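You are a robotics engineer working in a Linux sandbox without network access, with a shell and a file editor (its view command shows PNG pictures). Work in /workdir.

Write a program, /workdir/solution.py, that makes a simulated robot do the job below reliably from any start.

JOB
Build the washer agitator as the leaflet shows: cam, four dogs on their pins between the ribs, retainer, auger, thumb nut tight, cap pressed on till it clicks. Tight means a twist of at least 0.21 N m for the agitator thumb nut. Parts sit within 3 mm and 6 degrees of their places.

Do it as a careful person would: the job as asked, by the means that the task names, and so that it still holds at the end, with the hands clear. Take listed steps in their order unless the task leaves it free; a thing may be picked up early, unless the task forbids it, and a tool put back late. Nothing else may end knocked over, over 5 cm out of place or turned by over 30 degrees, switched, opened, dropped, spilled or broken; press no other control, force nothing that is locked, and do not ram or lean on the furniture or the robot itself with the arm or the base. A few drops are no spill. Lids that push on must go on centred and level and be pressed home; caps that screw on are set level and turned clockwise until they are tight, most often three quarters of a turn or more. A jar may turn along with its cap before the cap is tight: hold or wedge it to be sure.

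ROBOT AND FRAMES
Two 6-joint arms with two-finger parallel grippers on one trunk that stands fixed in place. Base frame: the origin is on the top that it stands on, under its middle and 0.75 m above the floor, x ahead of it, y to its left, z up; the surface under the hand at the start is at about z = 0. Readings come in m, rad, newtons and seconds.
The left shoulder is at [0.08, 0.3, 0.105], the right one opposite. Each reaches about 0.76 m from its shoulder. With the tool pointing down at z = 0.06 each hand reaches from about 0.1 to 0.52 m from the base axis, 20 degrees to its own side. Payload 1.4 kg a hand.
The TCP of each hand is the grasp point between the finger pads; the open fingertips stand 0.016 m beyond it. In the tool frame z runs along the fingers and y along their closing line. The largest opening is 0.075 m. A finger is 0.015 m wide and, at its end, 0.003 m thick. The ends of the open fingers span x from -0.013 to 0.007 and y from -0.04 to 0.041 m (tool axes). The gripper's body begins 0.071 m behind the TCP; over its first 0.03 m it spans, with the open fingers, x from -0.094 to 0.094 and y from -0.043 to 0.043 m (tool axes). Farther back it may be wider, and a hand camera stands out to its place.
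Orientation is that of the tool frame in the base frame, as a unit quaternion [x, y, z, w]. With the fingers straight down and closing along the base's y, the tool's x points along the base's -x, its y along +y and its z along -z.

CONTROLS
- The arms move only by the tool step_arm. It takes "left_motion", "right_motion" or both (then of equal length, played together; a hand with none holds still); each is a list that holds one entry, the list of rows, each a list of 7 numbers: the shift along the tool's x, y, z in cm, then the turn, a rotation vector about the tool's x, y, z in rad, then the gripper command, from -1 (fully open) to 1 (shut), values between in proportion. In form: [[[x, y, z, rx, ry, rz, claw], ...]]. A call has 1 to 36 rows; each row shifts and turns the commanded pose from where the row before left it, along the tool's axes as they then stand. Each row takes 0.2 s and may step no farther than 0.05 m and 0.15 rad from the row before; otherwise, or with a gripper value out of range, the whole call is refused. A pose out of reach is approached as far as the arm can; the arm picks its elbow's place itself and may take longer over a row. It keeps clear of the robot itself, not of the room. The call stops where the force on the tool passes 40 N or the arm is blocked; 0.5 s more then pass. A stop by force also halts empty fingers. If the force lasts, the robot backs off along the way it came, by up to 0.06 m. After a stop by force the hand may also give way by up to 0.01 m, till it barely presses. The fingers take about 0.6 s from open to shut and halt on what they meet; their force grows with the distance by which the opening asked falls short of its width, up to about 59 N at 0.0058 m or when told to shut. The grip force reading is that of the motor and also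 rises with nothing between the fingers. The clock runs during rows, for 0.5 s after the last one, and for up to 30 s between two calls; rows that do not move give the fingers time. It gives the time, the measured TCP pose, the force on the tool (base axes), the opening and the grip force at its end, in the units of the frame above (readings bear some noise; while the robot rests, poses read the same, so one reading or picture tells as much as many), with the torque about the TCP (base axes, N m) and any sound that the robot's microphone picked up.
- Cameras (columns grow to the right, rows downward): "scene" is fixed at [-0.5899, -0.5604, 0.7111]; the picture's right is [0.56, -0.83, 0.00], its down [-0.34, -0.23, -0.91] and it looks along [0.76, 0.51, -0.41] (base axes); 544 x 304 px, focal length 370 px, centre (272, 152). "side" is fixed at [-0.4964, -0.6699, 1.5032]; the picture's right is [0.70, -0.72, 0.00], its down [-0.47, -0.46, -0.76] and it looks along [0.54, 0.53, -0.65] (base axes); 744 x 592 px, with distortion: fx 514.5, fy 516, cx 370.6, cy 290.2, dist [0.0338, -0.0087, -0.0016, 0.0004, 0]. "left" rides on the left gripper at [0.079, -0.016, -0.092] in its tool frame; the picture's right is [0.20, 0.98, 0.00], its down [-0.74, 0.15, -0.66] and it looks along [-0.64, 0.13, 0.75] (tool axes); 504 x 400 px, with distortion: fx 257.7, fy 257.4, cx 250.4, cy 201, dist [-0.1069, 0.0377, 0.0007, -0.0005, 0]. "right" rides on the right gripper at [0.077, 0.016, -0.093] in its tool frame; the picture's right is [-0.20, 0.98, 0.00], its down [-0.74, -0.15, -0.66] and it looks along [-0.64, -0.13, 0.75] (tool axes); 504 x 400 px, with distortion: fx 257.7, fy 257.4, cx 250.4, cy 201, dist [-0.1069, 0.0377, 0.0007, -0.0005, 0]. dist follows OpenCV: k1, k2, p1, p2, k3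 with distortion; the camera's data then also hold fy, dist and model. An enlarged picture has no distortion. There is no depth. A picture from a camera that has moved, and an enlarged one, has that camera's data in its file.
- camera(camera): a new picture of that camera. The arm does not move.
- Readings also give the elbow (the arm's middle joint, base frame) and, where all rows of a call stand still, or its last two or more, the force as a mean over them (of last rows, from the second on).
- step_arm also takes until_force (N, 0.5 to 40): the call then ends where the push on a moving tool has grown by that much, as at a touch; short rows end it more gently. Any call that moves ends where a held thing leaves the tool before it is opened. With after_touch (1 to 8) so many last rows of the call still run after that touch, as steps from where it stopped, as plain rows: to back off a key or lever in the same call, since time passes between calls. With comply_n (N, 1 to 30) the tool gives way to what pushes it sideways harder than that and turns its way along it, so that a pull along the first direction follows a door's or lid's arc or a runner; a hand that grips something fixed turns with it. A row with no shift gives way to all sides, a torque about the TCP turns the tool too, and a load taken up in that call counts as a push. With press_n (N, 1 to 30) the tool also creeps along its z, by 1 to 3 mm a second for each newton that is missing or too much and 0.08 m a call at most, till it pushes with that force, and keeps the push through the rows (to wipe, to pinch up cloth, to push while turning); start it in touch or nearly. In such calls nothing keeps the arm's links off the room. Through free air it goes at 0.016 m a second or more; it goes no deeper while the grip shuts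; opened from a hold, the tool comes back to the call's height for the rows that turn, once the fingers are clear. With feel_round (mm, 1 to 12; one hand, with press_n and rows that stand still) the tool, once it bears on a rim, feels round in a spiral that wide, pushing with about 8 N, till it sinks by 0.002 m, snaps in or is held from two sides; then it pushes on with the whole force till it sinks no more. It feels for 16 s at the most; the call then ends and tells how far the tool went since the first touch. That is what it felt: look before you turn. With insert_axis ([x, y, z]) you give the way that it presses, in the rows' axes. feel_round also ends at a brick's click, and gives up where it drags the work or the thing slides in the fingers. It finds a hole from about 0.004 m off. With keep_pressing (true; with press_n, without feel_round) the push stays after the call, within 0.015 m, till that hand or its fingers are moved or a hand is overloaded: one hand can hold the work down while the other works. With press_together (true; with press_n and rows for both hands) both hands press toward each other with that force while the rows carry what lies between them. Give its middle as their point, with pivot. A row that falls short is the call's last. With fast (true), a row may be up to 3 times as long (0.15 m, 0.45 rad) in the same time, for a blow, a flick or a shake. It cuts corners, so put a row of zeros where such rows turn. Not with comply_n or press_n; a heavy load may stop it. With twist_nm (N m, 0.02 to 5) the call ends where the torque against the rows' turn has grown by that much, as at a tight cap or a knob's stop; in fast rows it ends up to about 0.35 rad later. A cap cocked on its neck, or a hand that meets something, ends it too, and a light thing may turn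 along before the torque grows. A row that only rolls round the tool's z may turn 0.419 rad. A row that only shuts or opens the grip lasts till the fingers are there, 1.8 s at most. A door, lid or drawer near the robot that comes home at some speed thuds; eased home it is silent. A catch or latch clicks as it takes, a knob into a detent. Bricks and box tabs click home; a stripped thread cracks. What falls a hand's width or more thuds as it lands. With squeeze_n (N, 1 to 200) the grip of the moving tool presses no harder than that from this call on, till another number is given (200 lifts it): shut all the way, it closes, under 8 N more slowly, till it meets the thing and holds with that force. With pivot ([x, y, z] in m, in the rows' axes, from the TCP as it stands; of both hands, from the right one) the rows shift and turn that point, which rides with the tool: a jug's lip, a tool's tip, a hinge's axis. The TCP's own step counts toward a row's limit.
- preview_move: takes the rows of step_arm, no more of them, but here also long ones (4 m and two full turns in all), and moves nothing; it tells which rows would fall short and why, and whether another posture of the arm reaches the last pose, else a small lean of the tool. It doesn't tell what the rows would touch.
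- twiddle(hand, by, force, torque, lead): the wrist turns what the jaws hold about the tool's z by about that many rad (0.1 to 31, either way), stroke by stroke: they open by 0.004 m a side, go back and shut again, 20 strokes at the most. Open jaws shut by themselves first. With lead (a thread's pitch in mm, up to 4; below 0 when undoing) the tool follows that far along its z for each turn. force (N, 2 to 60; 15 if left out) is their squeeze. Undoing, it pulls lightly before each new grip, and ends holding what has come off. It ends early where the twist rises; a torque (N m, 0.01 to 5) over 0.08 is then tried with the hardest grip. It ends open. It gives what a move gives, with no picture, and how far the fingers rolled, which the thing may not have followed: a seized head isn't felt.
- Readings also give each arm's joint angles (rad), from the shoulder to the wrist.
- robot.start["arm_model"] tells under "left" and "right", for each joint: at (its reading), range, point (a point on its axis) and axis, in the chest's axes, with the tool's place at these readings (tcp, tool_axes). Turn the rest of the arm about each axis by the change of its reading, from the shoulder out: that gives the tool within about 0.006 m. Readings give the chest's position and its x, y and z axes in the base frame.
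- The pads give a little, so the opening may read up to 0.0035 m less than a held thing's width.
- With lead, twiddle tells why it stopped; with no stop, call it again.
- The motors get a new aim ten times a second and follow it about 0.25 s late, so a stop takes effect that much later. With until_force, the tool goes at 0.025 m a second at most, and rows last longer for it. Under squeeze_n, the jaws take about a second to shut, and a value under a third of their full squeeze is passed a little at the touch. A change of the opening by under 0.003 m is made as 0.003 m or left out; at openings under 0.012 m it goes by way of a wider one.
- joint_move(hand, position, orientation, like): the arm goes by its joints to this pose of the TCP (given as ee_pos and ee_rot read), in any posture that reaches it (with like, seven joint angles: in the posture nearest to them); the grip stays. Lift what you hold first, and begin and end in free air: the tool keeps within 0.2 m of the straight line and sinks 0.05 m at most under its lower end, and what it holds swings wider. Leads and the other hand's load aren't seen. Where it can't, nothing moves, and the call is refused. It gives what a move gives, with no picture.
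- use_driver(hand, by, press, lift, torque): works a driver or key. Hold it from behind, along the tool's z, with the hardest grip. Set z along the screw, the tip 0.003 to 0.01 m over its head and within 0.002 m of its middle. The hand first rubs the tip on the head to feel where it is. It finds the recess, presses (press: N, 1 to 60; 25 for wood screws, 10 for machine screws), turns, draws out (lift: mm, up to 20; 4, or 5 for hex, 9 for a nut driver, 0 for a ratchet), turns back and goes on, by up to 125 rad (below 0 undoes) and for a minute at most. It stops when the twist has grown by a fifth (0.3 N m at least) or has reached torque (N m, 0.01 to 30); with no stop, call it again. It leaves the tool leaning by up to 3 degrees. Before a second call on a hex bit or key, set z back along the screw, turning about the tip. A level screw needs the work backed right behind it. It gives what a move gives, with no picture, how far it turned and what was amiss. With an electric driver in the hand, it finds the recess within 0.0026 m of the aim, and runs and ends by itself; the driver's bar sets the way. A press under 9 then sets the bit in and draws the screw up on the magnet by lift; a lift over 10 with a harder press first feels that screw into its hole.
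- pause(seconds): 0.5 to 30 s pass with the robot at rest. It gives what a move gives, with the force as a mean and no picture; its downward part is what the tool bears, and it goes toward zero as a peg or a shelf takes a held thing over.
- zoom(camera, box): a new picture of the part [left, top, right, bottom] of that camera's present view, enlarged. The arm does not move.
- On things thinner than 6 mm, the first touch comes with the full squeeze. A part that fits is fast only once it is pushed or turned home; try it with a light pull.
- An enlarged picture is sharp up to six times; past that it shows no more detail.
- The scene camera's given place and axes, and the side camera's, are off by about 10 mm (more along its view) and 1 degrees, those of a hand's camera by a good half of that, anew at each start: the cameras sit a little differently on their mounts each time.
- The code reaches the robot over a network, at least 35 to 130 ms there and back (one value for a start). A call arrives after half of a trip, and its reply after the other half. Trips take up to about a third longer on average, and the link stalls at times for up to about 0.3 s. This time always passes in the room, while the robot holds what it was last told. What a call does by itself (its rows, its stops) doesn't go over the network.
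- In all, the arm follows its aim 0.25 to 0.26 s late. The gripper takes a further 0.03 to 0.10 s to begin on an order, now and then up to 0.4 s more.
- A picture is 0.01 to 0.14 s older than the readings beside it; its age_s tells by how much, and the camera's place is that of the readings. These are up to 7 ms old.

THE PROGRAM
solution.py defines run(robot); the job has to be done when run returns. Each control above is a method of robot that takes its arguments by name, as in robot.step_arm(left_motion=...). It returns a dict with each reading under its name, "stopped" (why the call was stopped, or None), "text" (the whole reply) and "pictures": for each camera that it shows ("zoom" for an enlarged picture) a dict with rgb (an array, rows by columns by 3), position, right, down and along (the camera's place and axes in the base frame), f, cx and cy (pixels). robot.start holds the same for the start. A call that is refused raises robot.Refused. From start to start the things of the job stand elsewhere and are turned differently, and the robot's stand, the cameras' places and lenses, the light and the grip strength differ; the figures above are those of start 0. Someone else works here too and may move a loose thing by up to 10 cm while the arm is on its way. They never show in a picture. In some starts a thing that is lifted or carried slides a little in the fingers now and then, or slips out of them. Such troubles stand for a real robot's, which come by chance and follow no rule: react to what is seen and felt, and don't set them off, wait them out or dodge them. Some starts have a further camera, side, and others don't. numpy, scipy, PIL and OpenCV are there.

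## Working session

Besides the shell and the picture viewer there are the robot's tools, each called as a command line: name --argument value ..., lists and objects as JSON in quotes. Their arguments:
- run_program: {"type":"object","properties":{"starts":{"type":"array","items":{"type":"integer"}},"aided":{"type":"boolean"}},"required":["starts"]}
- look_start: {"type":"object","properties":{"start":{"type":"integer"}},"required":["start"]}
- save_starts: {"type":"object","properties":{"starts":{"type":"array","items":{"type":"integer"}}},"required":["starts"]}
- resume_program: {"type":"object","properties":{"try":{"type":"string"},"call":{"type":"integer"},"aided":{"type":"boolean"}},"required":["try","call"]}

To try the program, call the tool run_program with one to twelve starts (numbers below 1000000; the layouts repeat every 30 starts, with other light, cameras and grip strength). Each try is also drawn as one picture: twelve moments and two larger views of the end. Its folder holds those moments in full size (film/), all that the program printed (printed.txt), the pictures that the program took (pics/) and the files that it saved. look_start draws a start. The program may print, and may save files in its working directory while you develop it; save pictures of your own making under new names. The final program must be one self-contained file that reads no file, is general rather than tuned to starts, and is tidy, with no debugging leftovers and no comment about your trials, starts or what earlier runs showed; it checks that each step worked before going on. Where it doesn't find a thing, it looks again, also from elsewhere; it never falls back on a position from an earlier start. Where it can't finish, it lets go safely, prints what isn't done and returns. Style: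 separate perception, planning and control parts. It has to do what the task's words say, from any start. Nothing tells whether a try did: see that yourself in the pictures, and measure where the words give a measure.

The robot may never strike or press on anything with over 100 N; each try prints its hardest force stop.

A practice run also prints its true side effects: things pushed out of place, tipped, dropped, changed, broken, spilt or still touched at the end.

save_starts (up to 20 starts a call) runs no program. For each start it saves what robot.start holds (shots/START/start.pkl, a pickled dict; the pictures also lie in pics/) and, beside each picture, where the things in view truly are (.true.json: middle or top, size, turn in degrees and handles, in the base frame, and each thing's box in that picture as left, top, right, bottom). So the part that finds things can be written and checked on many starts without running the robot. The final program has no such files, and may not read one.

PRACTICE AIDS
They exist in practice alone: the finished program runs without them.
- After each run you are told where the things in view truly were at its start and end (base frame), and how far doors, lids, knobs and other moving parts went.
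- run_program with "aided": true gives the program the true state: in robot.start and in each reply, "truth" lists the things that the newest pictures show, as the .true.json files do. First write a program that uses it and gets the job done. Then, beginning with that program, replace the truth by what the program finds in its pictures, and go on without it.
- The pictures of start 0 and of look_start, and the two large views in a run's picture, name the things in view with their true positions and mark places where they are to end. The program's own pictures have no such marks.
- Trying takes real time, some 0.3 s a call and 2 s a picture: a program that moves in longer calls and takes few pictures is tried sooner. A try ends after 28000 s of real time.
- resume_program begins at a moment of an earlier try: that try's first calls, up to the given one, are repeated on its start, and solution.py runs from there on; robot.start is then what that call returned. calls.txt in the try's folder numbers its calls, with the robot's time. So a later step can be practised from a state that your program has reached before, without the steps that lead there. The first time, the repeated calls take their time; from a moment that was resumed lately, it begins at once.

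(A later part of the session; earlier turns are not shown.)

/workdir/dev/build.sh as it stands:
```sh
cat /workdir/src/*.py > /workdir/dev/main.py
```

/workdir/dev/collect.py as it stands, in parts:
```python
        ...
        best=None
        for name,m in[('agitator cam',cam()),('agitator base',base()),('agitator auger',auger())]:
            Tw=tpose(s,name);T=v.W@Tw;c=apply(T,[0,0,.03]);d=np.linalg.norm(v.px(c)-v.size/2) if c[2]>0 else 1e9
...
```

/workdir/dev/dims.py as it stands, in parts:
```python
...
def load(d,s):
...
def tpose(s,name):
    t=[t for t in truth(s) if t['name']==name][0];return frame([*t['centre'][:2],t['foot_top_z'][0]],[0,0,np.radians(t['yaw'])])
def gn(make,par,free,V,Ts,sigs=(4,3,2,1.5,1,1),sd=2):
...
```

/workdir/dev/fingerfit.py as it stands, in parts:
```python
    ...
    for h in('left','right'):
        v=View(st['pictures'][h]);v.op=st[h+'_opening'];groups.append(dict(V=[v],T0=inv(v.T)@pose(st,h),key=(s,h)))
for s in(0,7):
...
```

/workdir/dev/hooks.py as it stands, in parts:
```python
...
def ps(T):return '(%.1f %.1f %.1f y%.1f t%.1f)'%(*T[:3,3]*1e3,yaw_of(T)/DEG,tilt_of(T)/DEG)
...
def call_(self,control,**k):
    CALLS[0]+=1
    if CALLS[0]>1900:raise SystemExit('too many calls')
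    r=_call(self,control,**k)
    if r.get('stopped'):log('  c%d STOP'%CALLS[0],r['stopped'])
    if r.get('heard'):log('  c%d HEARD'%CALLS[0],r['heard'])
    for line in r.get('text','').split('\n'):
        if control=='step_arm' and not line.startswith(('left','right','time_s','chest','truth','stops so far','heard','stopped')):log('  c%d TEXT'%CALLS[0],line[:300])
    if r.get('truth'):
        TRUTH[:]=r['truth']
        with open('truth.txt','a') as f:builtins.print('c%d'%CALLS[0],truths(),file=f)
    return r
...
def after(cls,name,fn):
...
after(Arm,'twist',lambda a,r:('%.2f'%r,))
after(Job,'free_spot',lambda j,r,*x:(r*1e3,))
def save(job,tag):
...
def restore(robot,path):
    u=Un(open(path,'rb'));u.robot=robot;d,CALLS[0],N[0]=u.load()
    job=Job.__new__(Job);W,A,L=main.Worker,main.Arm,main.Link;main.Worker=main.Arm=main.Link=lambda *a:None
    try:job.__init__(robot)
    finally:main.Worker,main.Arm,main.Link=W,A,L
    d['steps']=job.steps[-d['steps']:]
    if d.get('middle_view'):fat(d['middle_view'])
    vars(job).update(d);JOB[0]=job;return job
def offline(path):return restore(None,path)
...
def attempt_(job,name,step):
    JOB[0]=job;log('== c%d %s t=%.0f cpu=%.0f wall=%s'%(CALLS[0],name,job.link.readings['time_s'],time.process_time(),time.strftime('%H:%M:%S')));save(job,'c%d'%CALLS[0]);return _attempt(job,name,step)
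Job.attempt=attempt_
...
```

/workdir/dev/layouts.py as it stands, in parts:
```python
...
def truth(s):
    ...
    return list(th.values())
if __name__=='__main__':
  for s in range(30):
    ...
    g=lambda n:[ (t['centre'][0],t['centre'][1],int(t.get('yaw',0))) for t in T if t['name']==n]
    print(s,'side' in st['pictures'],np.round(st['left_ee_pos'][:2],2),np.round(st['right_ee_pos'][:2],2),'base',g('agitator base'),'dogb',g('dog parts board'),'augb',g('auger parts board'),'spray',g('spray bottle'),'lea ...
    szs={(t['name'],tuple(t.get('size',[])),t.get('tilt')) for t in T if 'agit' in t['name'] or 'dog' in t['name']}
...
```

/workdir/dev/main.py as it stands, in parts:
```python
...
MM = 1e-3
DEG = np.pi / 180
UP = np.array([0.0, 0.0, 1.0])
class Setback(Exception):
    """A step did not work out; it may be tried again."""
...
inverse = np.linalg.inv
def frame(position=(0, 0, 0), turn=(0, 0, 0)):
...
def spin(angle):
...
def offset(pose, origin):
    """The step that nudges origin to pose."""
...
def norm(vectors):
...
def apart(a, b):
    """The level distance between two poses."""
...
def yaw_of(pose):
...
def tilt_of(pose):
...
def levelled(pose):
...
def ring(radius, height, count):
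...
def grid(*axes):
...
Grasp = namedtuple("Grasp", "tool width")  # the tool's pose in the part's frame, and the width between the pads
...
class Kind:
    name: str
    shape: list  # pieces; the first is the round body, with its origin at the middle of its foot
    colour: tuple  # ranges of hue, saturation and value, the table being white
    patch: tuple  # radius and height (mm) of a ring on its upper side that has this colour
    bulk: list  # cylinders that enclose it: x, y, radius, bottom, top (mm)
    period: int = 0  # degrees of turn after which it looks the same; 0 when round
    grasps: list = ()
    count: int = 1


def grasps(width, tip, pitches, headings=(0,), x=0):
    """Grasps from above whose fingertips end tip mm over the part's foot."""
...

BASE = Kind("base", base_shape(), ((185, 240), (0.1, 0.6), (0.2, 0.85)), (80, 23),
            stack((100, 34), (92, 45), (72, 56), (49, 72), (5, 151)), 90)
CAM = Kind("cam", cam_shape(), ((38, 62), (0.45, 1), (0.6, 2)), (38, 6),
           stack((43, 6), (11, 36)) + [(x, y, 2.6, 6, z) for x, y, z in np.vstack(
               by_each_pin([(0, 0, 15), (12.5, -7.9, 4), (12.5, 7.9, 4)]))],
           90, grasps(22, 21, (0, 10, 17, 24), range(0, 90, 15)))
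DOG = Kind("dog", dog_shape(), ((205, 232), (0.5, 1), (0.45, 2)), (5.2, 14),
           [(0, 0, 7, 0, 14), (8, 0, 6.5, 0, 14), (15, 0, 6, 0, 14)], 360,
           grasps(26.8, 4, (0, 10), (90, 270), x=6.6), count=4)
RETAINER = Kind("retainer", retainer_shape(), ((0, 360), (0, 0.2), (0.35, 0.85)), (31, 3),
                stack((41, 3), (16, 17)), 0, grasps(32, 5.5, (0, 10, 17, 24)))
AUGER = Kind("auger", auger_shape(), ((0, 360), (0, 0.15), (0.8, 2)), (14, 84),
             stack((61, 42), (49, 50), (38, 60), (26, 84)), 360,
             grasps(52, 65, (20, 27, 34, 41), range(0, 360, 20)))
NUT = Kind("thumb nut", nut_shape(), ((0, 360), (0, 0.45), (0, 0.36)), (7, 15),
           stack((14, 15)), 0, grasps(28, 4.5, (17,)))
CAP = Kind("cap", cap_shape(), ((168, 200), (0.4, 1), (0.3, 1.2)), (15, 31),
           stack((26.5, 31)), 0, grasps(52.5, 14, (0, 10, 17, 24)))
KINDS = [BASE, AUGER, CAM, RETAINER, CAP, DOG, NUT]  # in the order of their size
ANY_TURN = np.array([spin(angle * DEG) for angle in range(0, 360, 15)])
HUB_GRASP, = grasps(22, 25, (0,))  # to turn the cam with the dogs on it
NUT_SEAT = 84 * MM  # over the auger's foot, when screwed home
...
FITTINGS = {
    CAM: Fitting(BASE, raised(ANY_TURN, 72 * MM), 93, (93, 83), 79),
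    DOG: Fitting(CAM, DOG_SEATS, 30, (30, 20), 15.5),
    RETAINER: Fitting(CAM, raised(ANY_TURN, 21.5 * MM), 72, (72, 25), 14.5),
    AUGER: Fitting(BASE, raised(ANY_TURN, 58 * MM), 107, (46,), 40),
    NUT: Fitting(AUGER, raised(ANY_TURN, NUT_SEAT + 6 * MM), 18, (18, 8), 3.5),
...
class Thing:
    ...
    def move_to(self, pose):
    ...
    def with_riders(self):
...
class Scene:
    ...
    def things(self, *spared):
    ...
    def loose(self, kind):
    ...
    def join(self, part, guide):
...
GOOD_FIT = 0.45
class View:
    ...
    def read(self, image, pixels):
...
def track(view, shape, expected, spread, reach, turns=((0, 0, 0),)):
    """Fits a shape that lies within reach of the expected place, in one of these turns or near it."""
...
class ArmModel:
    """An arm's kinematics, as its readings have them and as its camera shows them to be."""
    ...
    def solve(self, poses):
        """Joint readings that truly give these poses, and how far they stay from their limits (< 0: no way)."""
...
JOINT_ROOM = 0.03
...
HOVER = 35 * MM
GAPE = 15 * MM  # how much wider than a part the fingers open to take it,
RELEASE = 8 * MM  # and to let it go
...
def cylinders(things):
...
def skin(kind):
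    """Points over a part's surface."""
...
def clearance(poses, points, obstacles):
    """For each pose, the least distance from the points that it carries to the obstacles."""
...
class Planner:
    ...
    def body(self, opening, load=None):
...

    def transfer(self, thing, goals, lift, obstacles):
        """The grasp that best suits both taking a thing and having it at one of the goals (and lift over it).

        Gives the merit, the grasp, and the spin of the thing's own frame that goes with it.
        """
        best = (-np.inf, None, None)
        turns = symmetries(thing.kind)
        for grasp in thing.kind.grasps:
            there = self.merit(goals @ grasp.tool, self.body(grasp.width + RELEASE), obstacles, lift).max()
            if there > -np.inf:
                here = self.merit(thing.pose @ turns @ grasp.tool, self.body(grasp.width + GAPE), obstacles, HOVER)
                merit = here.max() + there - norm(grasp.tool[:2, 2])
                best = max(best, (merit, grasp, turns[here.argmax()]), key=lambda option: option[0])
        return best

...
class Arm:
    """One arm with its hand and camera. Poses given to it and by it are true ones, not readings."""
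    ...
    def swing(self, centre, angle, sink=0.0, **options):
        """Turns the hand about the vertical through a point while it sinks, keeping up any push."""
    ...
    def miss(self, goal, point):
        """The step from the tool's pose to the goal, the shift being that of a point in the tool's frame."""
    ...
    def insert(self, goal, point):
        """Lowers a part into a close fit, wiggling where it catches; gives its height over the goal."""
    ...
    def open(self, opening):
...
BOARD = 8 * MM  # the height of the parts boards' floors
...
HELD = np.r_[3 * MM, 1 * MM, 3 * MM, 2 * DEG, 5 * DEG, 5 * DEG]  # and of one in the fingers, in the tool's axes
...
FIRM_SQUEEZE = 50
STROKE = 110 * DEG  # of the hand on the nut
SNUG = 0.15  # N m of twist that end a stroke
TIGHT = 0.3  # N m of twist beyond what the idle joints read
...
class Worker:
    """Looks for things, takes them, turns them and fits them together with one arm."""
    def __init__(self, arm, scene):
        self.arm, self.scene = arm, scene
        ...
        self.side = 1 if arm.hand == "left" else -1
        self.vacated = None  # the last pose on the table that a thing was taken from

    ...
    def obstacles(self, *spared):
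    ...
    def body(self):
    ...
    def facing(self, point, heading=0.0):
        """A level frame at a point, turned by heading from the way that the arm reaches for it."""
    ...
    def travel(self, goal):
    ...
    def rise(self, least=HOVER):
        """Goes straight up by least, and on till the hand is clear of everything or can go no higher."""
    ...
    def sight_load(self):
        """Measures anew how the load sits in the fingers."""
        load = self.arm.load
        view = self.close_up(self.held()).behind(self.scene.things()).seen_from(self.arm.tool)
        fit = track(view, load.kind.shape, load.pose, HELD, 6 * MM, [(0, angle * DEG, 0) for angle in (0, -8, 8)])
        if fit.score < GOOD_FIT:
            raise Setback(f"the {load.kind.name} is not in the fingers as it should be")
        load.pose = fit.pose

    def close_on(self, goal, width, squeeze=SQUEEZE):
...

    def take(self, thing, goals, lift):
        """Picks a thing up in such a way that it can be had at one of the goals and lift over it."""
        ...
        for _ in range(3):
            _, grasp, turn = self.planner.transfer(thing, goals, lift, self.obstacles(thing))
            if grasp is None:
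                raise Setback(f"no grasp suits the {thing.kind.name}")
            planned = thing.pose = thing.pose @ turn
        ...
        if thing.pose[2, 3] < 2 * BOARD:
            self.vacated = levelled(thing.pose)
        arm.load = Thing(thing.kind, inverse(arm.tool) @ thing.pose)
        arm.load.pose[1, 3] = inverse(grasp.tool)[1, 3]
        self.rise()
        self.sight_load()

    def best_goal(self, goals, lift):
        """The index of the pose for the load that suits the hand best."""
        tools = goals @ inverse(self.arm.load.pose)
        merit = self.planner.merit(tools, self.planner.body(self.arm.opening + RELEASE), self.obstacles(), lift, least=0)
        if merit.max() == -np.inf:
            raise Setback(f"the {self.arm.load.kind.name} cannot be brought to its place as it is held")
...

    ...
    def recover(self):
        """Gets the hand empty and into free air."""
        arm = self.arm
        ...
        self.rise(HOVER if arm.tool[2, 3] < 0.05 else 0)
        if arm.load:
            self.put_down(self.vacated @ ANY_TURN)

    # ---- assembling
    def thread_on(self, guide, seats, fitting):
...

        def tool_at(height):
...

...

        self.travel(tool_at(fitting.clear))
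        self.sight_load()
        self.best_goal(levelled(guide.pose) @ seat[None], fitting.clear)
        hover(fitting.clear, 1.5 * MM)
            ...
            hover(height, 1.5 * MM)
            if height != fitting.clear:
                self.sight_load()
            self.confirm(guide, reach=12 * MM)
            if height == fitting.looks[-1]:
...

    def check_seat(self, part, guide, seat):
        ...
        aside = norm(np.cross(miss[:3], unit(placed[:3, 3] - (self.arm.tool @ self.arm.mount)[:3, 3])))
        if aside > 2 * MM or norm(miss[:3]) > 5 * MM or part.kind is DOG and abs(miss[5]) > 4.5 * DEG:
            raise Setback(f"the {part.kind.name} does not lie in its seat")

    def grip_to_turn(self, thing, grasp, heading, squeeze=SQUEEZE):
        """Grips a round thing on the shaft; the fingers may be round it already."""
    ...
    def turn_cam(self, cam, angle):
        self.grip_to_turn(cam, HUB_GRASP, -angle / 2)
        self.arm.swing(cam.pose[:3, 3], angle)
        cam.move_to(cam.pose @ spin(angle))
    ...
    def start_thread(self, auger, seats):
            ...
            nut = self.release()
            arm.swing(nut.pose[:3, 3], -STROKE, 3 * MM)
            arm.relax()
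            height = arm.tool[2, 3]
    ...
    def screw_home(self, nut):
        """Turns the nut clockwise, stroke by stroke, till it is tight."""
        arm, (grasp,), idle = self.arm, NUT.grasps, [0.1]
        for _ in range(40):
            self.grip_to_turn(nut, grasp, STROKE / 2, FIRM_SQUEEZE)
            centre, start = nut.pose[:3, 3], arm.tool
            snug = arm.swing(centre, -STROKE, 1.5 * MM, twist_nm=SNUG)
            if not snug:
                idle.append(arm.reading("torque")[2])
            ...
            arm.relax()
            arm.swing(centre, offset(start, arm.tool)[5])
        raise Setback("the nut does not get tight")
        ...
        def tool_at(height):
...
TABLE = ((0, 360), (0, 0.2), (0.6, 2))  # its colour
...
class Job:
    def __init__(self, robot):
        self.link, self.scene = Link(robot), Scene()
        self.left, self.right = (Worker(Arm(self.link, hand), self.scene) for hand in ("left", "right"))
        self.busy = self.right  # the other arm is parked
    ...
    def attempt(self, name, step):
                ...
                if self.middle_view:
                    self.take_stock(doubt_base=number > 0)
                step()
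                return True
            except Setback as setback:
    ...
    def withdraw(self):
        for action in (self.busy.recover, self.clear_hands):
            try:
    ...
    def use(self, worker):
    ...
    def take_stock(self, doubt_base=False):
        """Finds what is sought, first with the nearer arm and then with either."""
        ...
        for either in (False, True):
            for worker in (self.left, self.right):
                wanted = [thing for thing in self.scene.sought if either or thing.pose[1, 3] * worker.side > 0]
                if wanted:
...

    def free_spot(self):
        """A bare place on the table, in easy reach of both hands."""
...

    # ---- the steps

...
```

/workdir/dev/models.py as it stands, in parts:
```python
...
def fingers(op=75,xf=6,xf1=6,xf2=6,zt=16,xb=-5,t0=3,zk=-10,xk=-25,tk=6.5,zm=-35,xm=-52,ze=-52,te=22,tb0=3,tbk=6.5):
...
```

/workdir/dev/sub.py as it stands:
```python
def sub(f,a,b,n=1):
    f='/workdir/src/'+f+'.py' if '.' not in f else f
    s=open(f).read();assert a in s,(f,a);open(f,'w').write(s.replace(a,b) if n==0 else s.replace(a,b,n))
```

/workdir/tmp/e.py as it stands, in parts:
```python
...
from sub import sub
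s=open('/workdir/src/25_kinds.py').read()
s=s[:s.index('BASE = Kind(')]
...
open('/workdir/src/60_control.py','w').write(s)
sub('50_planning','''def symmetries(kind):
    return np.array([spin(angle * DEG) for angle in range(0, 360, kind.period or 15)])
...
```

```bash
cd /workdir && cat > /tmp/e3.py <<'E'
import sys,re;sys.path.insert(0,'/workdir/dev')
from sub import sub
# ---- kinds: spare grasps
sub('25_kinds','''    grasps: list = ()
''','''    grasps: list = ()  # to fit it with,
    spare_grasps: list = ()  # and further ones, only to move it from an awkward place
''')
sub('25_kinds','''           90, grasps(22, 21, (0, 10, 17, 24), range(0, 90, 15)))''','''           90, grasps(22, 21, (0, 10, 17, 24), range(0, 90, 15)), grasps(22, 21, LEANS, range(0, 90, 30)))''')
sub('25_kinds','''           grasps(26.8, 4, (0, 10), (90, 270), x=6.6), count=4)''','''           grasps(26.8, 4, (0, 10), (90, 270), x=6.6),
           grasps(26.8, 4, LEANS, (90, 270), x=6.6) + grasps(13.6, 4, (0, 10, *LEANS), (0, 180), x=3), count=4)''')
sub('25_kinds','''grasps(32, 5.5, (0, 10, 17, 24)))''','''grasps(32, 5.5, (0, 10, 17, 24)), grasps(32, 5.5, LEANS))''')
sub('25_kinds','''range(0, 360, 20)))''','''range(0, 360, 20)), grasps(52, 65, (-20, -10, 0, 10)))''')
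sub('25_kinds','''grasps(28, 4.5, (17,)))''','''grasps(28, 4.5, (17,)), grasps(28, 4.5, (0, 10, *LEANS)))''')
sub('25_kinds','''grasps(52.5, 14, (0, 10, 17, 24)))''','''grasps(52.5, 14, (0, 10, 17, 24)), grasps(52.5, 14, LEANS))''')
sub('25_kinds','''BASE = Kind(''','''LEANS = (-36, -28, -20, -10, 20, 30, 40)
BASE = Kind(''')
# ---- planner
sub('50_planning','def transfer(self, thing, goals, lift, obstacles):','def transfer(self, thing, options, goals, lift, obstacles):')
sub('50_planning','"""The grasp that best suits both taking','"""Of some grasps, the one that best suits both taking')
sub('50_planning','for grasp in thing.kind.grasps:','for grasp in options:')
sub('50_planning','''            there = self.merit(goals @ grasp.tool, self.body(grasp.width + RELEASE), obstacles, lift).max()
            if there > -np.inf:
                here = self.merit(thing.pose @ turns @ grasp.tool, self.body(grasp.width + GAPE), obstacles, HOVER)
''','''            here = self.merit(thing.pose @ turns @ grasp.tool, self.body(grasp.width + GAPE), obstacles, HOVER)
            if here.max() > -np.inf:
                there = self.merit(goals @ grasp.tool, self.body(grasp.width + RELEASE), obstacles, lift).max()
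''')
# ---- worker
sub('70_skills','''    def take(self, thing, goals, lift):''','''    def ease(self, thing, options, goals, lift, spared=None):
        """How well a thing can be taken with one of these grasps and be had at one of the goals."""
        return self.planner.transfer(thing, options, goals, lift, self.obstacles(spared or thing))[0]

    def take(self, thing, options, goals, lift):''')
sub('70_skills','self.planner.transfer(thing, goals, lift, self.obstacles(thing))','self.planner.transfer(thing, options, goals, lift, self.obstacles(thing))')
sub('70_skills','self.vacated = levelled(thing.pose)','self.vacated = thing.pose[:3, 3]')
sub('70_skills','self.vacated = None  # the last pose on the table that a thing was taken from','self.vacated = np.zeros(3)  # the last place on the table that a thing was taken from')
sub('70_skills','''    def best_goal(self, goals, lift):
        """The index of the pose for the load that suits the hand best."""
        tools = goals @ inverse(self.arm.load.pose)
        merit = self.planner.merit(tools, self.planner.body(self.arm.opening + RELEASE), self.obstacles(), lift, least=0)
''','''    def goal_merits(self, goals, lift):
        tools = goals @ inverse(self.arm.load.pose)
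        return self.planner.merit(tools, self.planner.body(self.arm.opening + RELEASE), self.obstacles(), lift, least=0)

    def best_goal(self, goals, lift):
        """The index of the pose for the load that suits the hand best."""
        merit = self.goal_merits(goals, lift)
''')
sub('70_skills','''        """Gets the hand empty and into free air."""''','''        """Gets the hand into free air, keeping only what it had lifted."""''')
sub('70_skills','''        if arm.load:
            self.put_down(self.vacated @ ANY_TURN)
''','')
sub('70_skills','''        fit = track(view, load.kind.shape, load.pose, HELD, 6 * MM, [(0, angle * DEG, 0) for angle in (0, -8, 8)])
        if fit.score < GOOD_FIT:
            raise Setback(f"the {load.kind.name} is not in the fingers as it should be")
        load.pose = fit.pose
''','''        for reach, sway in ((6, 8), (14, 32)):
            turns = [(0, angle * DEG, 0) for angle in range(-sway, sway + 1, 8)]
            fit = track(view, load.kind.shape, load.pose, HELD * reach / 6, reach * MM, turns)
            if fit.score > GOOD_FIT:
                load.pose = fit.pose
                return True
        return False

    def confirm_load(self):
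        if not self.sight_load():
            raise Setback(f"the {self.arm.load.kind.name} is not in the fingers as it should be")
''')
sub('70_skills','"""Measures anew how the load sits in the fingers."""','"""Measures anew how the load sits in the fingers; tells whether it was seen there."""')
sub('70_skills','''        self.rise()
        self.sight_load()
''','''        self.rise()
        self.confirm_load()
''')
sub('70_skills','''        self.travel(tool_at(fitting.clear))
        self.sight_load()
''','''        self.travel(tool_at(fitting.clear))
        self.confirm_load()
''')
sub('70_skills','''            if height != fitting.clear:
                self.sight_load()
''','''            if height != fitting.clear:
                self.confirm_load()
''')
sub('70_skills','aside > 2 * MM or norm(miss[:3]) > 5 * MM','aside > 3.2 * MM or norm(miss[:3]) > 6 * MM')
s=open('/workdir/src/80_job.py').read()
a=s.index('    def free_spot(self):');b=s.index('    # ---- the steps')
s=s[:a]+'''    def room_at(self, spots, part):
        """How far a part would stay from all else at these places."""
        return clearance(np.array([frame(spot) for spot in spots]), np.array([10 * MM * UP]),
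                         cylinders(self.scene.things(part))) - norm(skin(part.kind)[:, :2]).max()

    def free_spots(self, part):
        """Bare places on the table for a part, well apart, those in easy reach of both hands first."""
        spots = grid(np.arange(0.15, 0.37, 0.01), np.arange(-0.04, 0.17, 0.01), (0,))
        spots = spots[self.room_at(spots, part) > 5 * MM]
        merit = 3 * np.minimum(self.room_at(spots, part), 0.06)
        merit -= np.maximum(*(norm(spots[:, :2] - worker.arm.model.points[0, :2]) for worker in self.workers))
        for radius in (15, 30, 45, 55):
            merit += 2 * self.middle_view.share_of_colour(TABLE, spots[:, None] + ring(radius * MM, 0, 24))
        chosen = []
        for spot in spots[np.argsort(-merit)[:np.sum(merit > merit.max() - 0.4)]]:
            if all(norm(spot - other) > 25 * MM for other in chosen):
                chosen.append(spot)
        return chosen[:8]

    def relays(self, part, goals, lift):
        """Ways to move a part, the best first: a worker, its grasps, and poses that suit the right hand."""
        kind, places = part.kind, []
        for options in (kind.grasps, kind.spare_grasps):
            for number, spot in enumerate(self.free_spots(part)):
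                poses = frame(spot) @ ANY_TURN
                if number == len(places):
                    ease = np.array([self.right.ease(Thing(kind, pose), kind.grasps, goals, lift, part)
                                     for pose in (poses if kind is DOG else poses[:1])])
                    places.append(poses[np.resize(ease > ease.max() - 0.25, len(poses))])
                if len(places[number]):
                    yield from ((worker, options, places[number]) for worker in self.workers)
        for spot in self.free_spots(part):
            if norm(spot[:2] - part.pose[:2, 3]) > 20 * MM:
                yield from ((worker, kind.grasps + kind.spare_grasps, frame(spot) @ ANY_TURN) for worker in self.workers)

    def fetch(self, kind, goals, lift):
        """The right hand takes a part; if it cannot as the part lies, that is first set down on a better spot."""
        part = min(self.scene.loose(kind), key=lambda thing: apart(thing.pose, goals[0]))
        for _ in range(3):
            if part.pose[1, 3] < 0.17 and self.right.ease(part, kind.grasps, goals, lift) > -np.inf:
                break
            for worker, options, poses in self.relays(part, goals, lift):
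                if worker.ease(part, options, poses, HOVER) > -np.inf:
                    self.use(worker).take(part, options, poses, HOVER)
                    part = worker.put_down(poses)
                    break
        self.use(self.right).take(part, kind.grasps, goals, lift)

    def empty_hands(self):
        """Sets down what a hand still holds, where it came from or else on a free spot."""
        for worker in [worker for worker in self.workers if worker.arm.load]:
            for spot in [worker.vacated, *self.free_spots(worker.arm.load)]:
                poses = frame(spot) @ ANY_TURN
                if self.room_at([spot], worker.arm.load)[0] > -5 * MM and worker.goal_merits(poses, HOVER).max() > -np.inf:
                    self.use(worker).put_down(poses)
                    break
            else:
                raise Setback(f"there is no place for the {worker.arm.load.kind.name}")

'''+s[b:]
open('/workdir/src/80_job.py','w').write(s)
sub('80_job','''        self.left, self.right = (Worker(Arm(self.link, hand), self.scene) for hand in ("left", "right"))''','''        self.left, self.right = self.workers = [Worker(Arm(self.link, hand), self.scene) for hand in ("left", "right")]''')
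sub('80_job','''                    self.take_stock(doubt_base=number > 0)
''','''                    self.take_stock(doubt_base=number > 0)
                    self.empty_hands()
''')
sub('80_job','(self.busy.recover, self.clear_hands)','(self.busy.recover, self.empty_hands, self.clear_hands)')
sub('80_job','''            for worker in (self.left, self.right):
                wanted''','''            for worker in self.workers:
                wanted''')
sub('dev/hooks.py',"after(Job,'free_spot',lambda j,r,*x:(r*1e3,))","after(Worker,'take',lambda w,r,t,*x:(w.arm.hand,t.kind.name,ps(t.pose)))")
sub('dev/hooks.py',"'heard','stopped'","'heard','stopped','head pan'")
sub('dev/hooks.py',"vars(job).update(d);","vars(job).update(d);job.workers=[job.left,job.right];")
E
python3 /tmp/e3.py && sh dev/build.sh && cat > dev/mc.py <<'E'
"""offline feasibility of the plans over the layouts, with things moved"""
import sys;sys.path.insert(0,'/workdir/dev')
import main;from main import *
import hooks,layouts,time
rng=np.random.default_rng(int(sys.argv[2]) if len(sys.argv)>2 else 0)
NAMES={'agitator base':BASE,'agitator cam':CAM,'agitator dog':DOG,'dog retainer':RETAINER,'agitator auger':AUGER,'agitator thumb nut':NUT,'agitator cap':CAP}
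class Bare:
    def __init__(s,T):s.R=[t for t in T if 'board' in t['name'] or 'leaflet' in t['name']];s.base=[t for t in T if t['name']=='agitator base'][0]['centre'][:2]
    def share_of_colour(s,c,P):
        ok=norm(P[...,:2]-s.base)>.1
        for t in s.R:
            q=(P-t['centre'])@spin(t['yaw']*DEG)[:3,:3];ok&=~((abs(q[...,0])<t['size'][0]/2)&(abs(q[...,1])<t['size'][1]/2))
        return ok.mean(1)
def place(job,thing):
    """a mover's displacement that keeps clear of other things"""
    for _ in range(200):
        d=rng.uniform(.04,.1)*ring(1,0,360)[rng.integers(360)];p=thing.pose[:3,3]+d
        R=norm(skin(thing.kind)[:,:2]).max()
        others=[t for t in job.scene.things() if t not in thing.with_riders()]
        c=clearance(np.array([frame(p)]),np.array([.01*UP]),cylinders(others))[0]
        b=job.middle_view.base;job.middle_view.base=(9,9);sh=job.middle_view.share_of_colour(0,p[None,None]+ring(R,0,16))[0];job.middle_view.base=b
        if (c>R+.005 or c>=.0999 and R>.09) and (sh==1 or sh==0 and thing.kind is not BASE) and .13<p[0]<.45:
            p[2]=0 if sh==1 else BOARD;thing.move_to(frame(p,(yaw_of(thing.pose)+rng.uniform(-.4,.4))*UP));return
def fake(job,events):
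    def take(w,thing,options,goals,lift):
        if job.pending and job.pending[0] is thing.kind and (job.pending[1] or w is job.right):
            job.pending=None;place(job,thing);events.append('moved %s %s'%(thing.kind.name,hooks.ps(thing.pose)));raise Setback('moved')
        m,g,turn=w.planner.transfer(thing,options,goals,lift,w.obstacles(thing))
        if g is None:raise Setback('no grasp '+thing.kind.name+hooks.ps(thing.pose))
        if options is not thing.kind.grasps:events.append('spare %s %s w%.0f p%.0f'%(w.arm.hand[0],thing.kind.name,g.width*1e3,180-tilt_of(g.tool)/DEG))
        job.scene.standing.remove(thing);w.arm.load=Thing(thing.kind,inverse(g.tool));w.arm.link.readings[w.arm.hand+'_opening']=g.width
    def put_down(w,goals):
        t=Thing(w.arm.load.kind,goals[w.best_goal(goals,HOVER)]);w.arm.load=None;job.scene.standing.append(t);return t
    def thread_on(w,guide,seats,fitting):
        seat=seats[w.best_goal(levelled(guide.pose)@seats,fitting.clear)];w.put=levelled(guide.pose)@seat;return seat
    def release(w):
        t=Thing(w.arm.load.kind,w.put);w.arm.load=None;job.scene.standing.append(t);return t
    def arc(w,centre,grasp,angle):
        room=w.arm.model.solve(np.array([w.facing(centre,h)@grasp.tool for h in np.linspace(-angle/2,angle/2,5)]))[1].min()
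        if room<0:events.append('ARC %.2f'%room)
    def turn_cam(w,cam,angle):arc(w,cam.pose[:3,3],HUB_GRASP,angle);cam.move_to(cam.pose@spin(angle));events.append('turn')
    def start_thread(w,a,seats):thread_on(w,a,seats,FITTINGS[NUT]);return release(w)
    W=main.Worker
    W.take,W.put_down,W.thread_on,W.release,W.turn_cam,W.start_thread=take,put_down,thread_on,release,turn_cam,start_thread
    W.screw_home=lambda w,nut:arc(w,nut.pose[:3,3]-.006*UP,NUT.grasps[0],STROKE)
    W.let_go=W.check_seat=W.park=W.press_home=lambda *a:None
def trial(s,mode):
    job=hooks.offline('/workdir/runs/026_start2/state_c53.pkl');T=layouts.truth(s);job.scene.standing[:]=[];job.middle_view=Bare(T)
    for w in job.workers:w.arm.model.errors=rng.normal(size=12)*ArmModel.DOUBT*.7
    for t in T:
        k=NAMES.get(t['name'])
        if k:
            p=frame((*t['centre'][:2],t['foot_top_z'][0]),t['yaw']*DEG*UP)
            job.scene.standing.append(Thing(k,p@frame((-.0066,0,0)) if k is DOG else p))
    ev=[];job.pending=None
    if mode=='base':b,=job.scene.loose(BASE);place(job,b);job.middle_view.base=b.pose[:2,3];ev.append('base '+hooks.ps(b.pose))
    elif mode=='part':job.pending=([CAM,DOG,DOG,RETAINER,AUGER,NUT,CAP][rng.integers(7)],rng.integers(2))
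    fake(job,ev)
    for name,step in job.steps:
        if 'dog' in name and not job.scene.loose(DOG):continue
        for n in range(2):
            try:step();break
            except Setback as e:
                if str(e)!='moved':return ev+['FAIL %s: %s'%(name,e)]
    return ev
if __name__=='__main__':
  for s in (map(int,sys.argv[3:]) if len(sys.argv)>3 else range(30)):
    t=time.time();ev=trial(s,sys.argv[1]);print(s,'%.0fs'%(time.time()-t),'turns',ev.count('turn'),[e for e in ev if e!='turn'],flush=True)
E
cd /tmp && (OMP_NUM_THREADS=1 python3 /workdir/dev/mc.py none > mc_none.txt 2>&1 &  OMP_NUM_THREADS=1 python3 /workdir/dev/mc.py part > mc_part.txt 2>&1; wait); cat mc_none.txt mc_part.txt
```

```text
0 10s turns 2 []
1 10s turns 1 []
2 21s turns 1 ['spare l cam w22 p20', 'spare l retainer w32 p28', 'spare r thumb nut w28 p0']
3 10s turns 2 []
4 17s turns 2 ['spare l cam w22 p20']
5 10s turns 2 []
6 18s turns 2 ['spare l retainer w32 p10', 'spare r thumb nut w28 p0', 'spare l thumb nut w28 p10', 'spare l thumb nut w28 p10', 'FAIL start the thumb nut: no grasp thumb nut(150.0 70.0 0.0 y-15.0 t0.0)']
7 10s turns 2 []
8 20s turns 1 ['spare l cam w22 p20']
9 29s turns 2 []
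10 10s turns 1 []
11 11s turns 2 []
12 24s turns 1 ['spare l cam w22 p20', 'spare r thumb nut w28 p0', 'spare l thumb nut w28 p28', 'spare l thumb nut w28 p10', 'FAIL start the thumb nut: no grasp thumb nut(150.0 90.0 0.0 y-30.0 t0.0)']
13 11s turns 1 []
14 19s turns 1 ['spare l cam w22 p20', 'spare l retainer w32 p20', 'spare r thumb nut w28 p10']
15 10s turns 1 []
16 11s turns 1 []
17 11s turns 1 []
18 18s turns 1 ['spare l cam w22 p20', 'spare r thumb nut w28 p0']
19 10s turns 2 []
20 12s turns 2 ['spare r thumb nut w28 p0', 'spare l thumb nut w28 p0', 'spare l thumb nut w28 p0', 'FAIL start the thumb nut: no grasp thumb nut(150.0 0.0 0.0 y-75.0 t0.0)']
21 12s turns 2 ['spare l retainer w32 p10']
22 10s turns 2 []
23 15s turns 1 []
24 10s turns 2 []
25 9s turns 1 []
26 16s turns 1 ['spare l cam w22 p10']
27 10s turns 2 []
28 16s turns 1 ['spare l cam w22 p10']
29 10s turns 2 []
0 12s turns 2 ['moved dog (340.2 144.0 0.0 y-160.1 t0.0)']
1 10s turns 1 ['moved cap (361.3 -597.9 0.0 y120.5 t0.0)']
2 22s turns 1 ['spare l cam w22 p20', 'moved dog (280.2 125.3 0.0 y-20.7 t0.0)', 'spare l retainer w32 p28', 'spare r thumb nut w28 p0']
3 10s turns 2 ['moved dog (201.4 78.3 0.0 y64.7 t0.0)']
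4 16s turns 1 ['spare l cam w22 p20', 'moved retainer (288.2 153.7 8.0 y-110.9 t0.0)']
5 11s turns 2 ['spare r thumb nut w28 p0', 'spare l thumb nut w28 p0', 'spare l thumb nut w28 p0', 'FAIL start the thumb nut: no grasp thumb nut(150.0 30.0 0.0 y-75.0 t0.0)']
6 12s turns 1 ['moved cap (300.8 -461.1 8.0 y-83.3 t0.0)']
7 11s turns 1 ['moved auger (301.5 -470.3 8.0 y-84.7 t0.0)']
8 21s turns 1 ['spare l cam w22 p20', 'moved cap (324.5 -400.5 8.0 y-76.3 t0.0)']
9 40s turns 2 ['moved thumb nut (242.2 -514.8 0.0 y-102.7 t0.0)']
10 11s turns 1 ['moved auger (279.1 -494.1 8.0 y-93.2 t0.0)']
11 11s turns 2 ['moved cap (380.3 -407.1 8.0 y-71.6 t0.0)']
12 26s turns 2 ['moved cam (251.0 269.6 8.0 y9.3 t0.0)', 'spare l cam w22 p10']
13 11s turns 1 ['moved cap (308.4 -365.6 8.0 y-98.8 t0.0)']
14 18s turns 2 ['spare l cam w22 p20', 'moved dog (335.3 135.2 0.0 y-1.7 t0.0)', 'spare r thumb nut w28 p10']
15 12s turns 1 ['spare l retainer w32 p10', 'moved retainer (199.6 55.2 0.0 y-68.8 t0.0)']
16 18s turns 1 ['moved dog (444.4 58.2 0.0 y4.8 t0.0)']
17 11s turns 1 ['moved retainer (321.2 262.1 8.0 y-73.1 t0.0)']
18 18s turns 1 ['spare l cam w22 p20', 'moved thumb nut (318.2 -417.3 8.0 y110.7 t0.0)']
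19 11s turns 2 ['moved dog (447.2 96.9 0.0 y7.2 t0.0)']
20 11s turns 2 ['moved auger (332.2 -491.5 8.0 y-120.8 t0.0)']
21 15s turns 2 ['moved dog (386.6 149.4 0.0 y169.0 t0.0)', 'spare l retainer w32 p10']
22 11s turns 2 ['moved dog (444.4 41.7 0.0 y-74.3 t0.0)']
23 15s turns 2 ['moved auger (249.0 -515.9 8.0 y-52.0 t0.0)']
24 11s turns 2 ['moved dog (429.5 60.2 0.0 y-8.0 t0.0)']
25 10s turns 1 ['moved retainer (359.3 140.3 8.0 y-90.5 t0.0)']
26 16s turns 2 ['spare l cam w22 p10', 'moved cap (391.0 -501.8 8.0 y-73.2 t0.0)']
27 14s turns 2 ['moved auger (331.1 -512.0 8.0 y-69.8 t0.0)']
28 9s turns 2 ['moved thumb nut (312.6 -484.9 8.0 y-48.4 t0.0)']
29 10s turns 2 ['moved dog (219.5 42.4 0.0 y-170.9 t0.0)']
```

```bash
cd /workdir && cat > /tmp/t2.py <<'E'
import sys;sys.path.insert(0,'/workdir/dev')
from hooks import *
j=offline('/workdir/runs/026_start2/state_c53.pkl')
w=j.right;m=w.arm.model;m.errors[:]=0
H=np.arange(-130,131,5)
for z in (0.142,0.148,0.166):
  print('z',z)
  for r in (0.12,0.15,0.18,0.21,0.25,0.29,0.33,0.37,0.41):
    c=np.array((0.08+r*.6,-.3+r*.8,z));row=[]
    for p in (0,5,10,14,17,21,25,30):
        g,=grasps(28,4.5,(p,))
        P=np.array([w.facing(c,h*DEG)@g.tool for h in H]);ok=m.solve(P)[1]>0.03
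        i=26
        if not ok[i]:row.append('   -    ');continue
        a=b=i
        while a>0 and ok[a-1]:a-=1
        while b<len(H)-1 and ok[b+1]:b+=1
        row.append('%4d%4d'%(H[a],H[b]))
    print('%.2f'%r,'|'.join(row))
E
python3 /tmp/t2.py; python3 - <<'E'
import sys;sys.path.insert(0,'/workdir/dev')
from layouts import *
print(sorted(int(1e3*np.hypot(t['centre'][0]-.08,t['centre'][1]+.3)) for s in range(30) for t in truth(s) if t['name']=='agitator base'))
print(sorted(int(1e3*np.hypot(t['centre'][0]-.08,t['centre'][1]+.3)) for s in range(30) for t in truth(s) if t['name']=='agitator thumb nut'))
E
```

```text
z 0.142
0.12    -    | -30  30| -50  50| -50  50| -50  50| -50  50| -50  50|   -    
0.15  -45  45| -65  65| -70  70| -70  70| -70  70| -65  65| -65  65|   -    
0.18  -90  90| -85  85| -80  80| -80  80| -80  80| -75  75| -75  75| -70  70
0.21 -125 125|-100 100| -90  90| -85  85| -85  85| -80  80| -80  80| -75  75
0.25 -120 120|-110 110| -95  95| -90  90| -90  90| -85  85| -80  80| -80  80
0.29    -    |-105 105| -90  90| -90  90| -85  85| -85  85| -80  80| -80  80
0.33    -    | -75  75| -80  80| -80  80| -80  80| -80  80| -80  80| -80  80
0.37    -    |   -    | -55  55| -65  65| -70  70| -75  75| -75  75| -75  75
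0.41    -    |   -    |   -    | -40  40| -55  55| -60  60| -65  65| -70  70
z 0.148
0.12    -    |   -    | -35  35| -45  45| -45  45| -45  45| -45  45|   -    
0.15    -    | -50  50| -60  60| -60  60| -65  65| -60  60| -60  60| -55  55
0.18  -50  50| -75  75| -75  75| -75  75| -75  75| -70  70| -70  70| -65  65
0.21  -95  95| -85  85| -85  85| -80  80| -80  80| -75  75| -75  75| -75  75
0.25 -120 120| -95  95| -90  90| -85  85| -85  85| -80  80| -80  80| -75  75
0.29    -    | -90  90| -85  85| -85  85| -80  80| -80  80| -80  80| -80  80
0.33    -    | -40  40| -70  70| -75  75| -75  75| -75  75| -75  75| -75  75
0.37    -    |   -    | -45  45| -60  60| -65  65| -70  70| -70  70| -75  75
0.41    -    |   -    |   -    | -30  30| -50  50| -60  60| -65  65| -65  65
z 0.166
0.12    -    |   -    |   -    | -10  10| -25  25| -30  35| -35  35| -35  35
0.15    -    |   -    | -30  30| -40  40| -45  45| -50  50| -50  50| -50  50
0.18    -    |   -    | -50  50| -55  55| -60  60| -60  60| -60  60| -60  60
0.21    -    | -30  30| -60  60| -65  65| -65  65| -65  65| -65  65| -65  65
0.25    -    | -35  35| -65  65| -70  70| -70  70| -70  70| -70  70| -70  70
0.29    -    |   -    | -60  60| -65  65| -70  70| -70  70| -70  70| -70  70
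0.33    -    |   -    | -40  40| -60  60| -65  65| -65  65| -70  70| -70  70
0.37    -    |   -    |   -    | -40  40| -50  50| -60  60| -65  65| -65  65
0.41    -    |   -    |   -    |   -    | -30  30| -45  45| -55  55| -60  60
[195, 214, 217, 219, 223, 228, 228, 229, 229, 232, 235, 236, 237, 237, 238, 240, 240, 245, 247, 249, 250, 251, 255, 256, 258, 262, 266, 267, 280, 310]
[214, 220, 229, 240, 244, 257, 260, 263, 268, 272, 272, 273, 300, 302, 304, 311, 318, 318, 318, 328, 328, 330, 335, 335, 336, 338, 342, 345, 347, 355]
```

```bash
cd /workdir && cat > /tmp/e4.py <<'E'
import sys,re;sys.path.insert(0,'/workdir/dev')
from sub import sub
sub('25_kinds','grasps(28, 4.5, (17,)), grasps(28, 4.5, (0, 10, *LEANS)))','grasps(28, 4.5, (5, 10, 14, 18, 24, 30)), grasps(28, 4.5, (0, *LEANS)))')
sub('25_kinds','HUB_GRASP, = grasps(22, 25, (0,))','HUB_GRASPS = grasps(22, 25, (0, 10, 20))')
sub('70_skills','STROKE = 110 * DEG  # of the hand on the nut\n','FIRST_HEADING = 20 * DEG  # of the hand that sets the nut on\n')
sub('70_skills','''    def grip_to_turn(self''','''    def widest_arc(self, centre, options):
        """The grasp with which the hand can turn farthest about a point, and its headings at that arc's ends."""
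        def end(grasp, side):
            headings = side * np.arange(0, 81, 5) * DEG
            room = self.arm.model.solve(np.array([self.facing(centre, heading) @ grasp.tool for heading in headings]))[1]
            return headings[max(0, np.sum(np.minimum.accumulate(room) > 2 * JOINT_ROOM) - 1)]

        return max(((grasp, end(grasp, 1), end(grasp, -1)) for grasp in options), key=lambda arc: arc[1] - arc[2])

    def grip_to_turn(self''')
sub('70_skills','''        self.grip_to_turn(cam, HUB_GRASP, -angle / 2)
''','''        grasp, first, last = self.widest_arc(cam.pose[:3, 3], HUB_GRASPS)
        angle = np.clip(angle, last - first, first - last)
        self.grip_to_turn(cam, grasp, (first + last - angle) / 2)
''')
sub('70_skills','''            arm.swing(nut.pose[:3, 3], -STROKE, 3 * MM)
''','''            _, _, last = self.widest_arc(nut.pose[:3, 3], [Grasp(inverse(load.pose), arm.opening)])
            arm.swing(nut.pose[:3, 3], last - FIRST_HEADING, 3 * MM)
''')
sub('70_skills','''        arm, (grasp,), idle = self.arm, NUT.grasps, [0.1]
        for _ in range(40):
            self.grip_to_turn(nut, grasp, STROKE / 2, FIRM_SQUEEZE)
            centre, start = nut.pose[:3, 3], arm.tool
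            snug = arm.swing(centre, -STROKE, 1.5 * MM, twist_nm=SNUG)
''','''        arm, idle = self.arm, [0.1]
        grasp, first, last = self.widest_arc(nut.pose[:3, 3], NUT.grasps)
        for _ in range(50):
            self.grip_to_turn(nut, grasp, first, FIRM_SQUEEZE)
            centre, start = nut.pose[:3, 3], arm.tool
            snug = arm.swing(centre, last - first, 1.5 * MM, twist_nm=SNUG)
''')
sub('70_skills','''            arm.swing(centre, offset(start, arm.tool)[5])''','''            arm.swing(centre, offset(start, arm.tool)[5] % (2 * np.pi))''')
sub('80_job','STROKE / 2','FIRST_HEADING')
s=open('/workdir/dev/mc.py').read()
a=s.index('    def arc(');b=s.index('    def start_thread')
s=s[:a]+'''    def turn_cam(w,cam,angle):
        g,a,b=w.widest_arc(cam.pose[:3,3],HUB_GRASPS)
        if a-b<abs(angle):events.append('camarc %.0f'%((a-b)/DEG))
        cam.move_to(cam.pose@spin(np.clip(angle,b-a,a-b)));events.append('turn')
    def screw(w,nut):
        g,a,b=w.widest_arc(nut.pose[:3,3],NUT.grasps)
        if a-b<120*DEG:events.append('nutarc %.0f p%.0f'%((a-b)/DEG,180-tilt_of(g.tool)/DEG))
'''+s[b:]
s=s.replace("lambda w,nut:arc(w,nut.pose[:3,3]-.006*UP,NUT.grasps[0],STROKE)","screw")
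open('/workdir/dev/mc.py','w').write(s)
E
python3 /tmp/e4.py && sh dev/build.sh && cd /tmp && (OMP_NUM_THREADS=1 python3 /workdir/dev/mc.py none 1 > mc_none.txt 2>&1 &  OMP_NUM_THREADS=1 python3 /workdir/dev/mc.py base > mc_base.txt 2>&1; wait); grep -v '\[\]' mc_none.txt; cat mc_base.txt
```

```text
2 22s turns 2 ['spare l cam w22 p20', 'spare l retainer w32 p28', 'spare r thumb nut w28 p10']
4 16s turns 2 ['spare l cam w22 p20']
5 15s turns 2 ['spare l cam w22 p10']
8 20s turns 2 ['spare l cam w22 p20']
12 22s turns 1 ['spare l cam w22 p20']
14 37s turns 1 ['spare l cam w22 p20', 'spare l dog w27 p20', 'spare r thumb nut w28 p10']
15 12s turns 1 ['spare l retainer w32 p10']
17 27s turns 1 ['spare l cam w22 p10', 'spare l retainer w32 p10']
18 18s turns 1 ['spare l cam w22 p20']
21 12s turns 1 ['spare l retainer w32 p10']
26 17s turns 2 ['spare l cam w22 p10']
0 11s turns 2 ['base (156.8 -34.2 0.0 y124.0 t0.0)']
1 13s turns 3 ['base (337.8 -70.5 0.0 y91.5 t0.0)']
2 19s turns 1 ['base (276.2 -76.0 0.0 y85.3 t0.0)', 'spare l cam w22 p20', 'spare l retainer w32 p28', 'spare r thumb nut w28 p10']
3 14s turns 0 ['base (182.6 -250.5 0.0 y-167.4 t0.0)', 'spare l cam w22 p0', 'spare l cam w22 p0', 'spare l cam w22 p0', 'FAIL fit the cam: no grasp cam(150.0 0.0 0.0 y-150.0 t0.0)']
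4 12s turns 2 ['base (239.8 -93.3 0.0 y93.6 t0.0)', 'spare l cam w22 p20']
5 16s turns 1 ['base (191.3 -70.4 0.0 y-170.2 t0.0)']
6 11s turns 3 ['base (132.6 -88.6 0.0 y-79.4 t0.0)']
7 22s turns 2 ['base (254.3 -38.3 0.0 y-82.1 t0.0)', 'spare l dog w27 p10']
8 14s turns 0 ['base (186.2 -140.0 0.0 y95.4 t0.0)', 'spare l cam w22 p20', 'spare l cam w22 p0', 'spare l cam w22 p0', 'FAIL fit the cam: no grasp cam(150.0 60.0 0.0 y-105.0 t0.0)']
9 11s turns 2 ['base (177.4 -65.7 0.0 y128.1 t0.0)']
10 9s turns 1 ['base (255.5 -149.3 0.0 y148.9 t0.0)']
11 23s turns 2 ['base (247.5 -33.4 0.0 y170.1 t0.0)', 'spare l dog w14 p10', 'spare l dog w14 p10', 'spare l dog w14 p10', 'spare l dog w14 p10']
12 17s turns 2 ['base (180.9 -37.6 0.0 y90.1 t0.0)', 'spare l cam w22 p20']
13 10s turns 1 ['base (256.5 -146.3 0.0 y-132.1 t0.0)']
14 28s turns 2 ['base (166.2 -53.8 0.0 y159.0 t0.0)', 'spare l cam w22 p20', 'spare l dog w14 p0', 'spare r thumb nut w28 p10']
15 10s turns 3 ['base (317.5 -168.3 0.0 y-95.7 t0.0)']
16 10s turns 2 ['base (292.3 -246.7 0.0 y-88.8 t0.0)']
17 46s turns 1 ['base (266.2 -12.8 0.0 y-65.8 t0.0)', 'spare l dog w14 p10', 'spare l dog w14 p28', 'spare l dog w14 p10', 'spare l dog w14 p10', 'spare r retainer w32 p30']
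18 18s turns 4 ['base (130.1 -59.1 0.0 y-101.8 t0.0)', 'spare l cam w22 p28']
19 16s turns 1 ['base (298.1 -152.8 0.0 y174.2 t0.0)']
20 10s turns 2 ['base (212.5 -150.9 0.0 y95.8 t0.0)']
21 25s turns 1 ['base (263.7 -44.6 0.0 y-97.4 t0.0)', 'spare l retainer w32 p10']
22 28s turns 2 ['base (201.3 -71.4 0.0 y-83.5 t0.0)']
23 39s turns 2 ['base (221.8 -204.1 0.0 y153.7 t0.0)', 'spare r auger w52 p0', 'spare l auger w52 p20', 'spare l auger w52 p20', 'FAIL fit the auger: no grasp auger(150.0 0.0 0.0 y60.0 t0.0)']
24 11s turns 2 ['base (238.3 -77.2 0.0 y177.2 t0.0)']
25 17s turns 0 ['base (195.2 -176.2 0.0 y66.3 t0.0)', 'spare l cam w22 p10', 'spare l cam w22 p0', 'spare l cam w22 p0', 'FAIL fit the cam: no grasp cam(150.0 0.0 0.0 y-135.0 t0.0)']
26 15s turns 1 ['base (286.6 -107.1 0.0 y-93.6 t0.0)']
27 15s turns 2 ['base (270.0 -178.8 0.0 y-72.2 t0.0)']
28 17s turns 2 ['base (237.1 -193.9 0.0 y64.3 t0.0)', 'spare l cam w22 p10']
29 13s turns 2 ['base (268.5 -179.2 0.0 y156.8 t0.0)']
```

```bash
cd /workdir && python3 - <<'E'
import sys;sys.path.insert(0,'/workdir/dev')
from sub import sub
sub('25_kinds','grasps(22, 21, (0, 10, 17, 24), range(0, 90, 15))','grasps(22, 21, (0, 9, 13, 18, 24), range(0, 90, 15))')
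sub('dev/hooks.py',"wall=%s'%(","wall=%s rss=%d'%(")
sub('dev/hooks.py',"time.strftime('%H:%M:%S')))","time.strftime('%H:%M:%S'),__import__('resource').getrusage(0).ru_maxrss/1024))")
E
sh dev/build.sh; cd /tmp; python3 /workdir/dev/mc.py none 1 0
```

```text
0 12s turns 2 []
```

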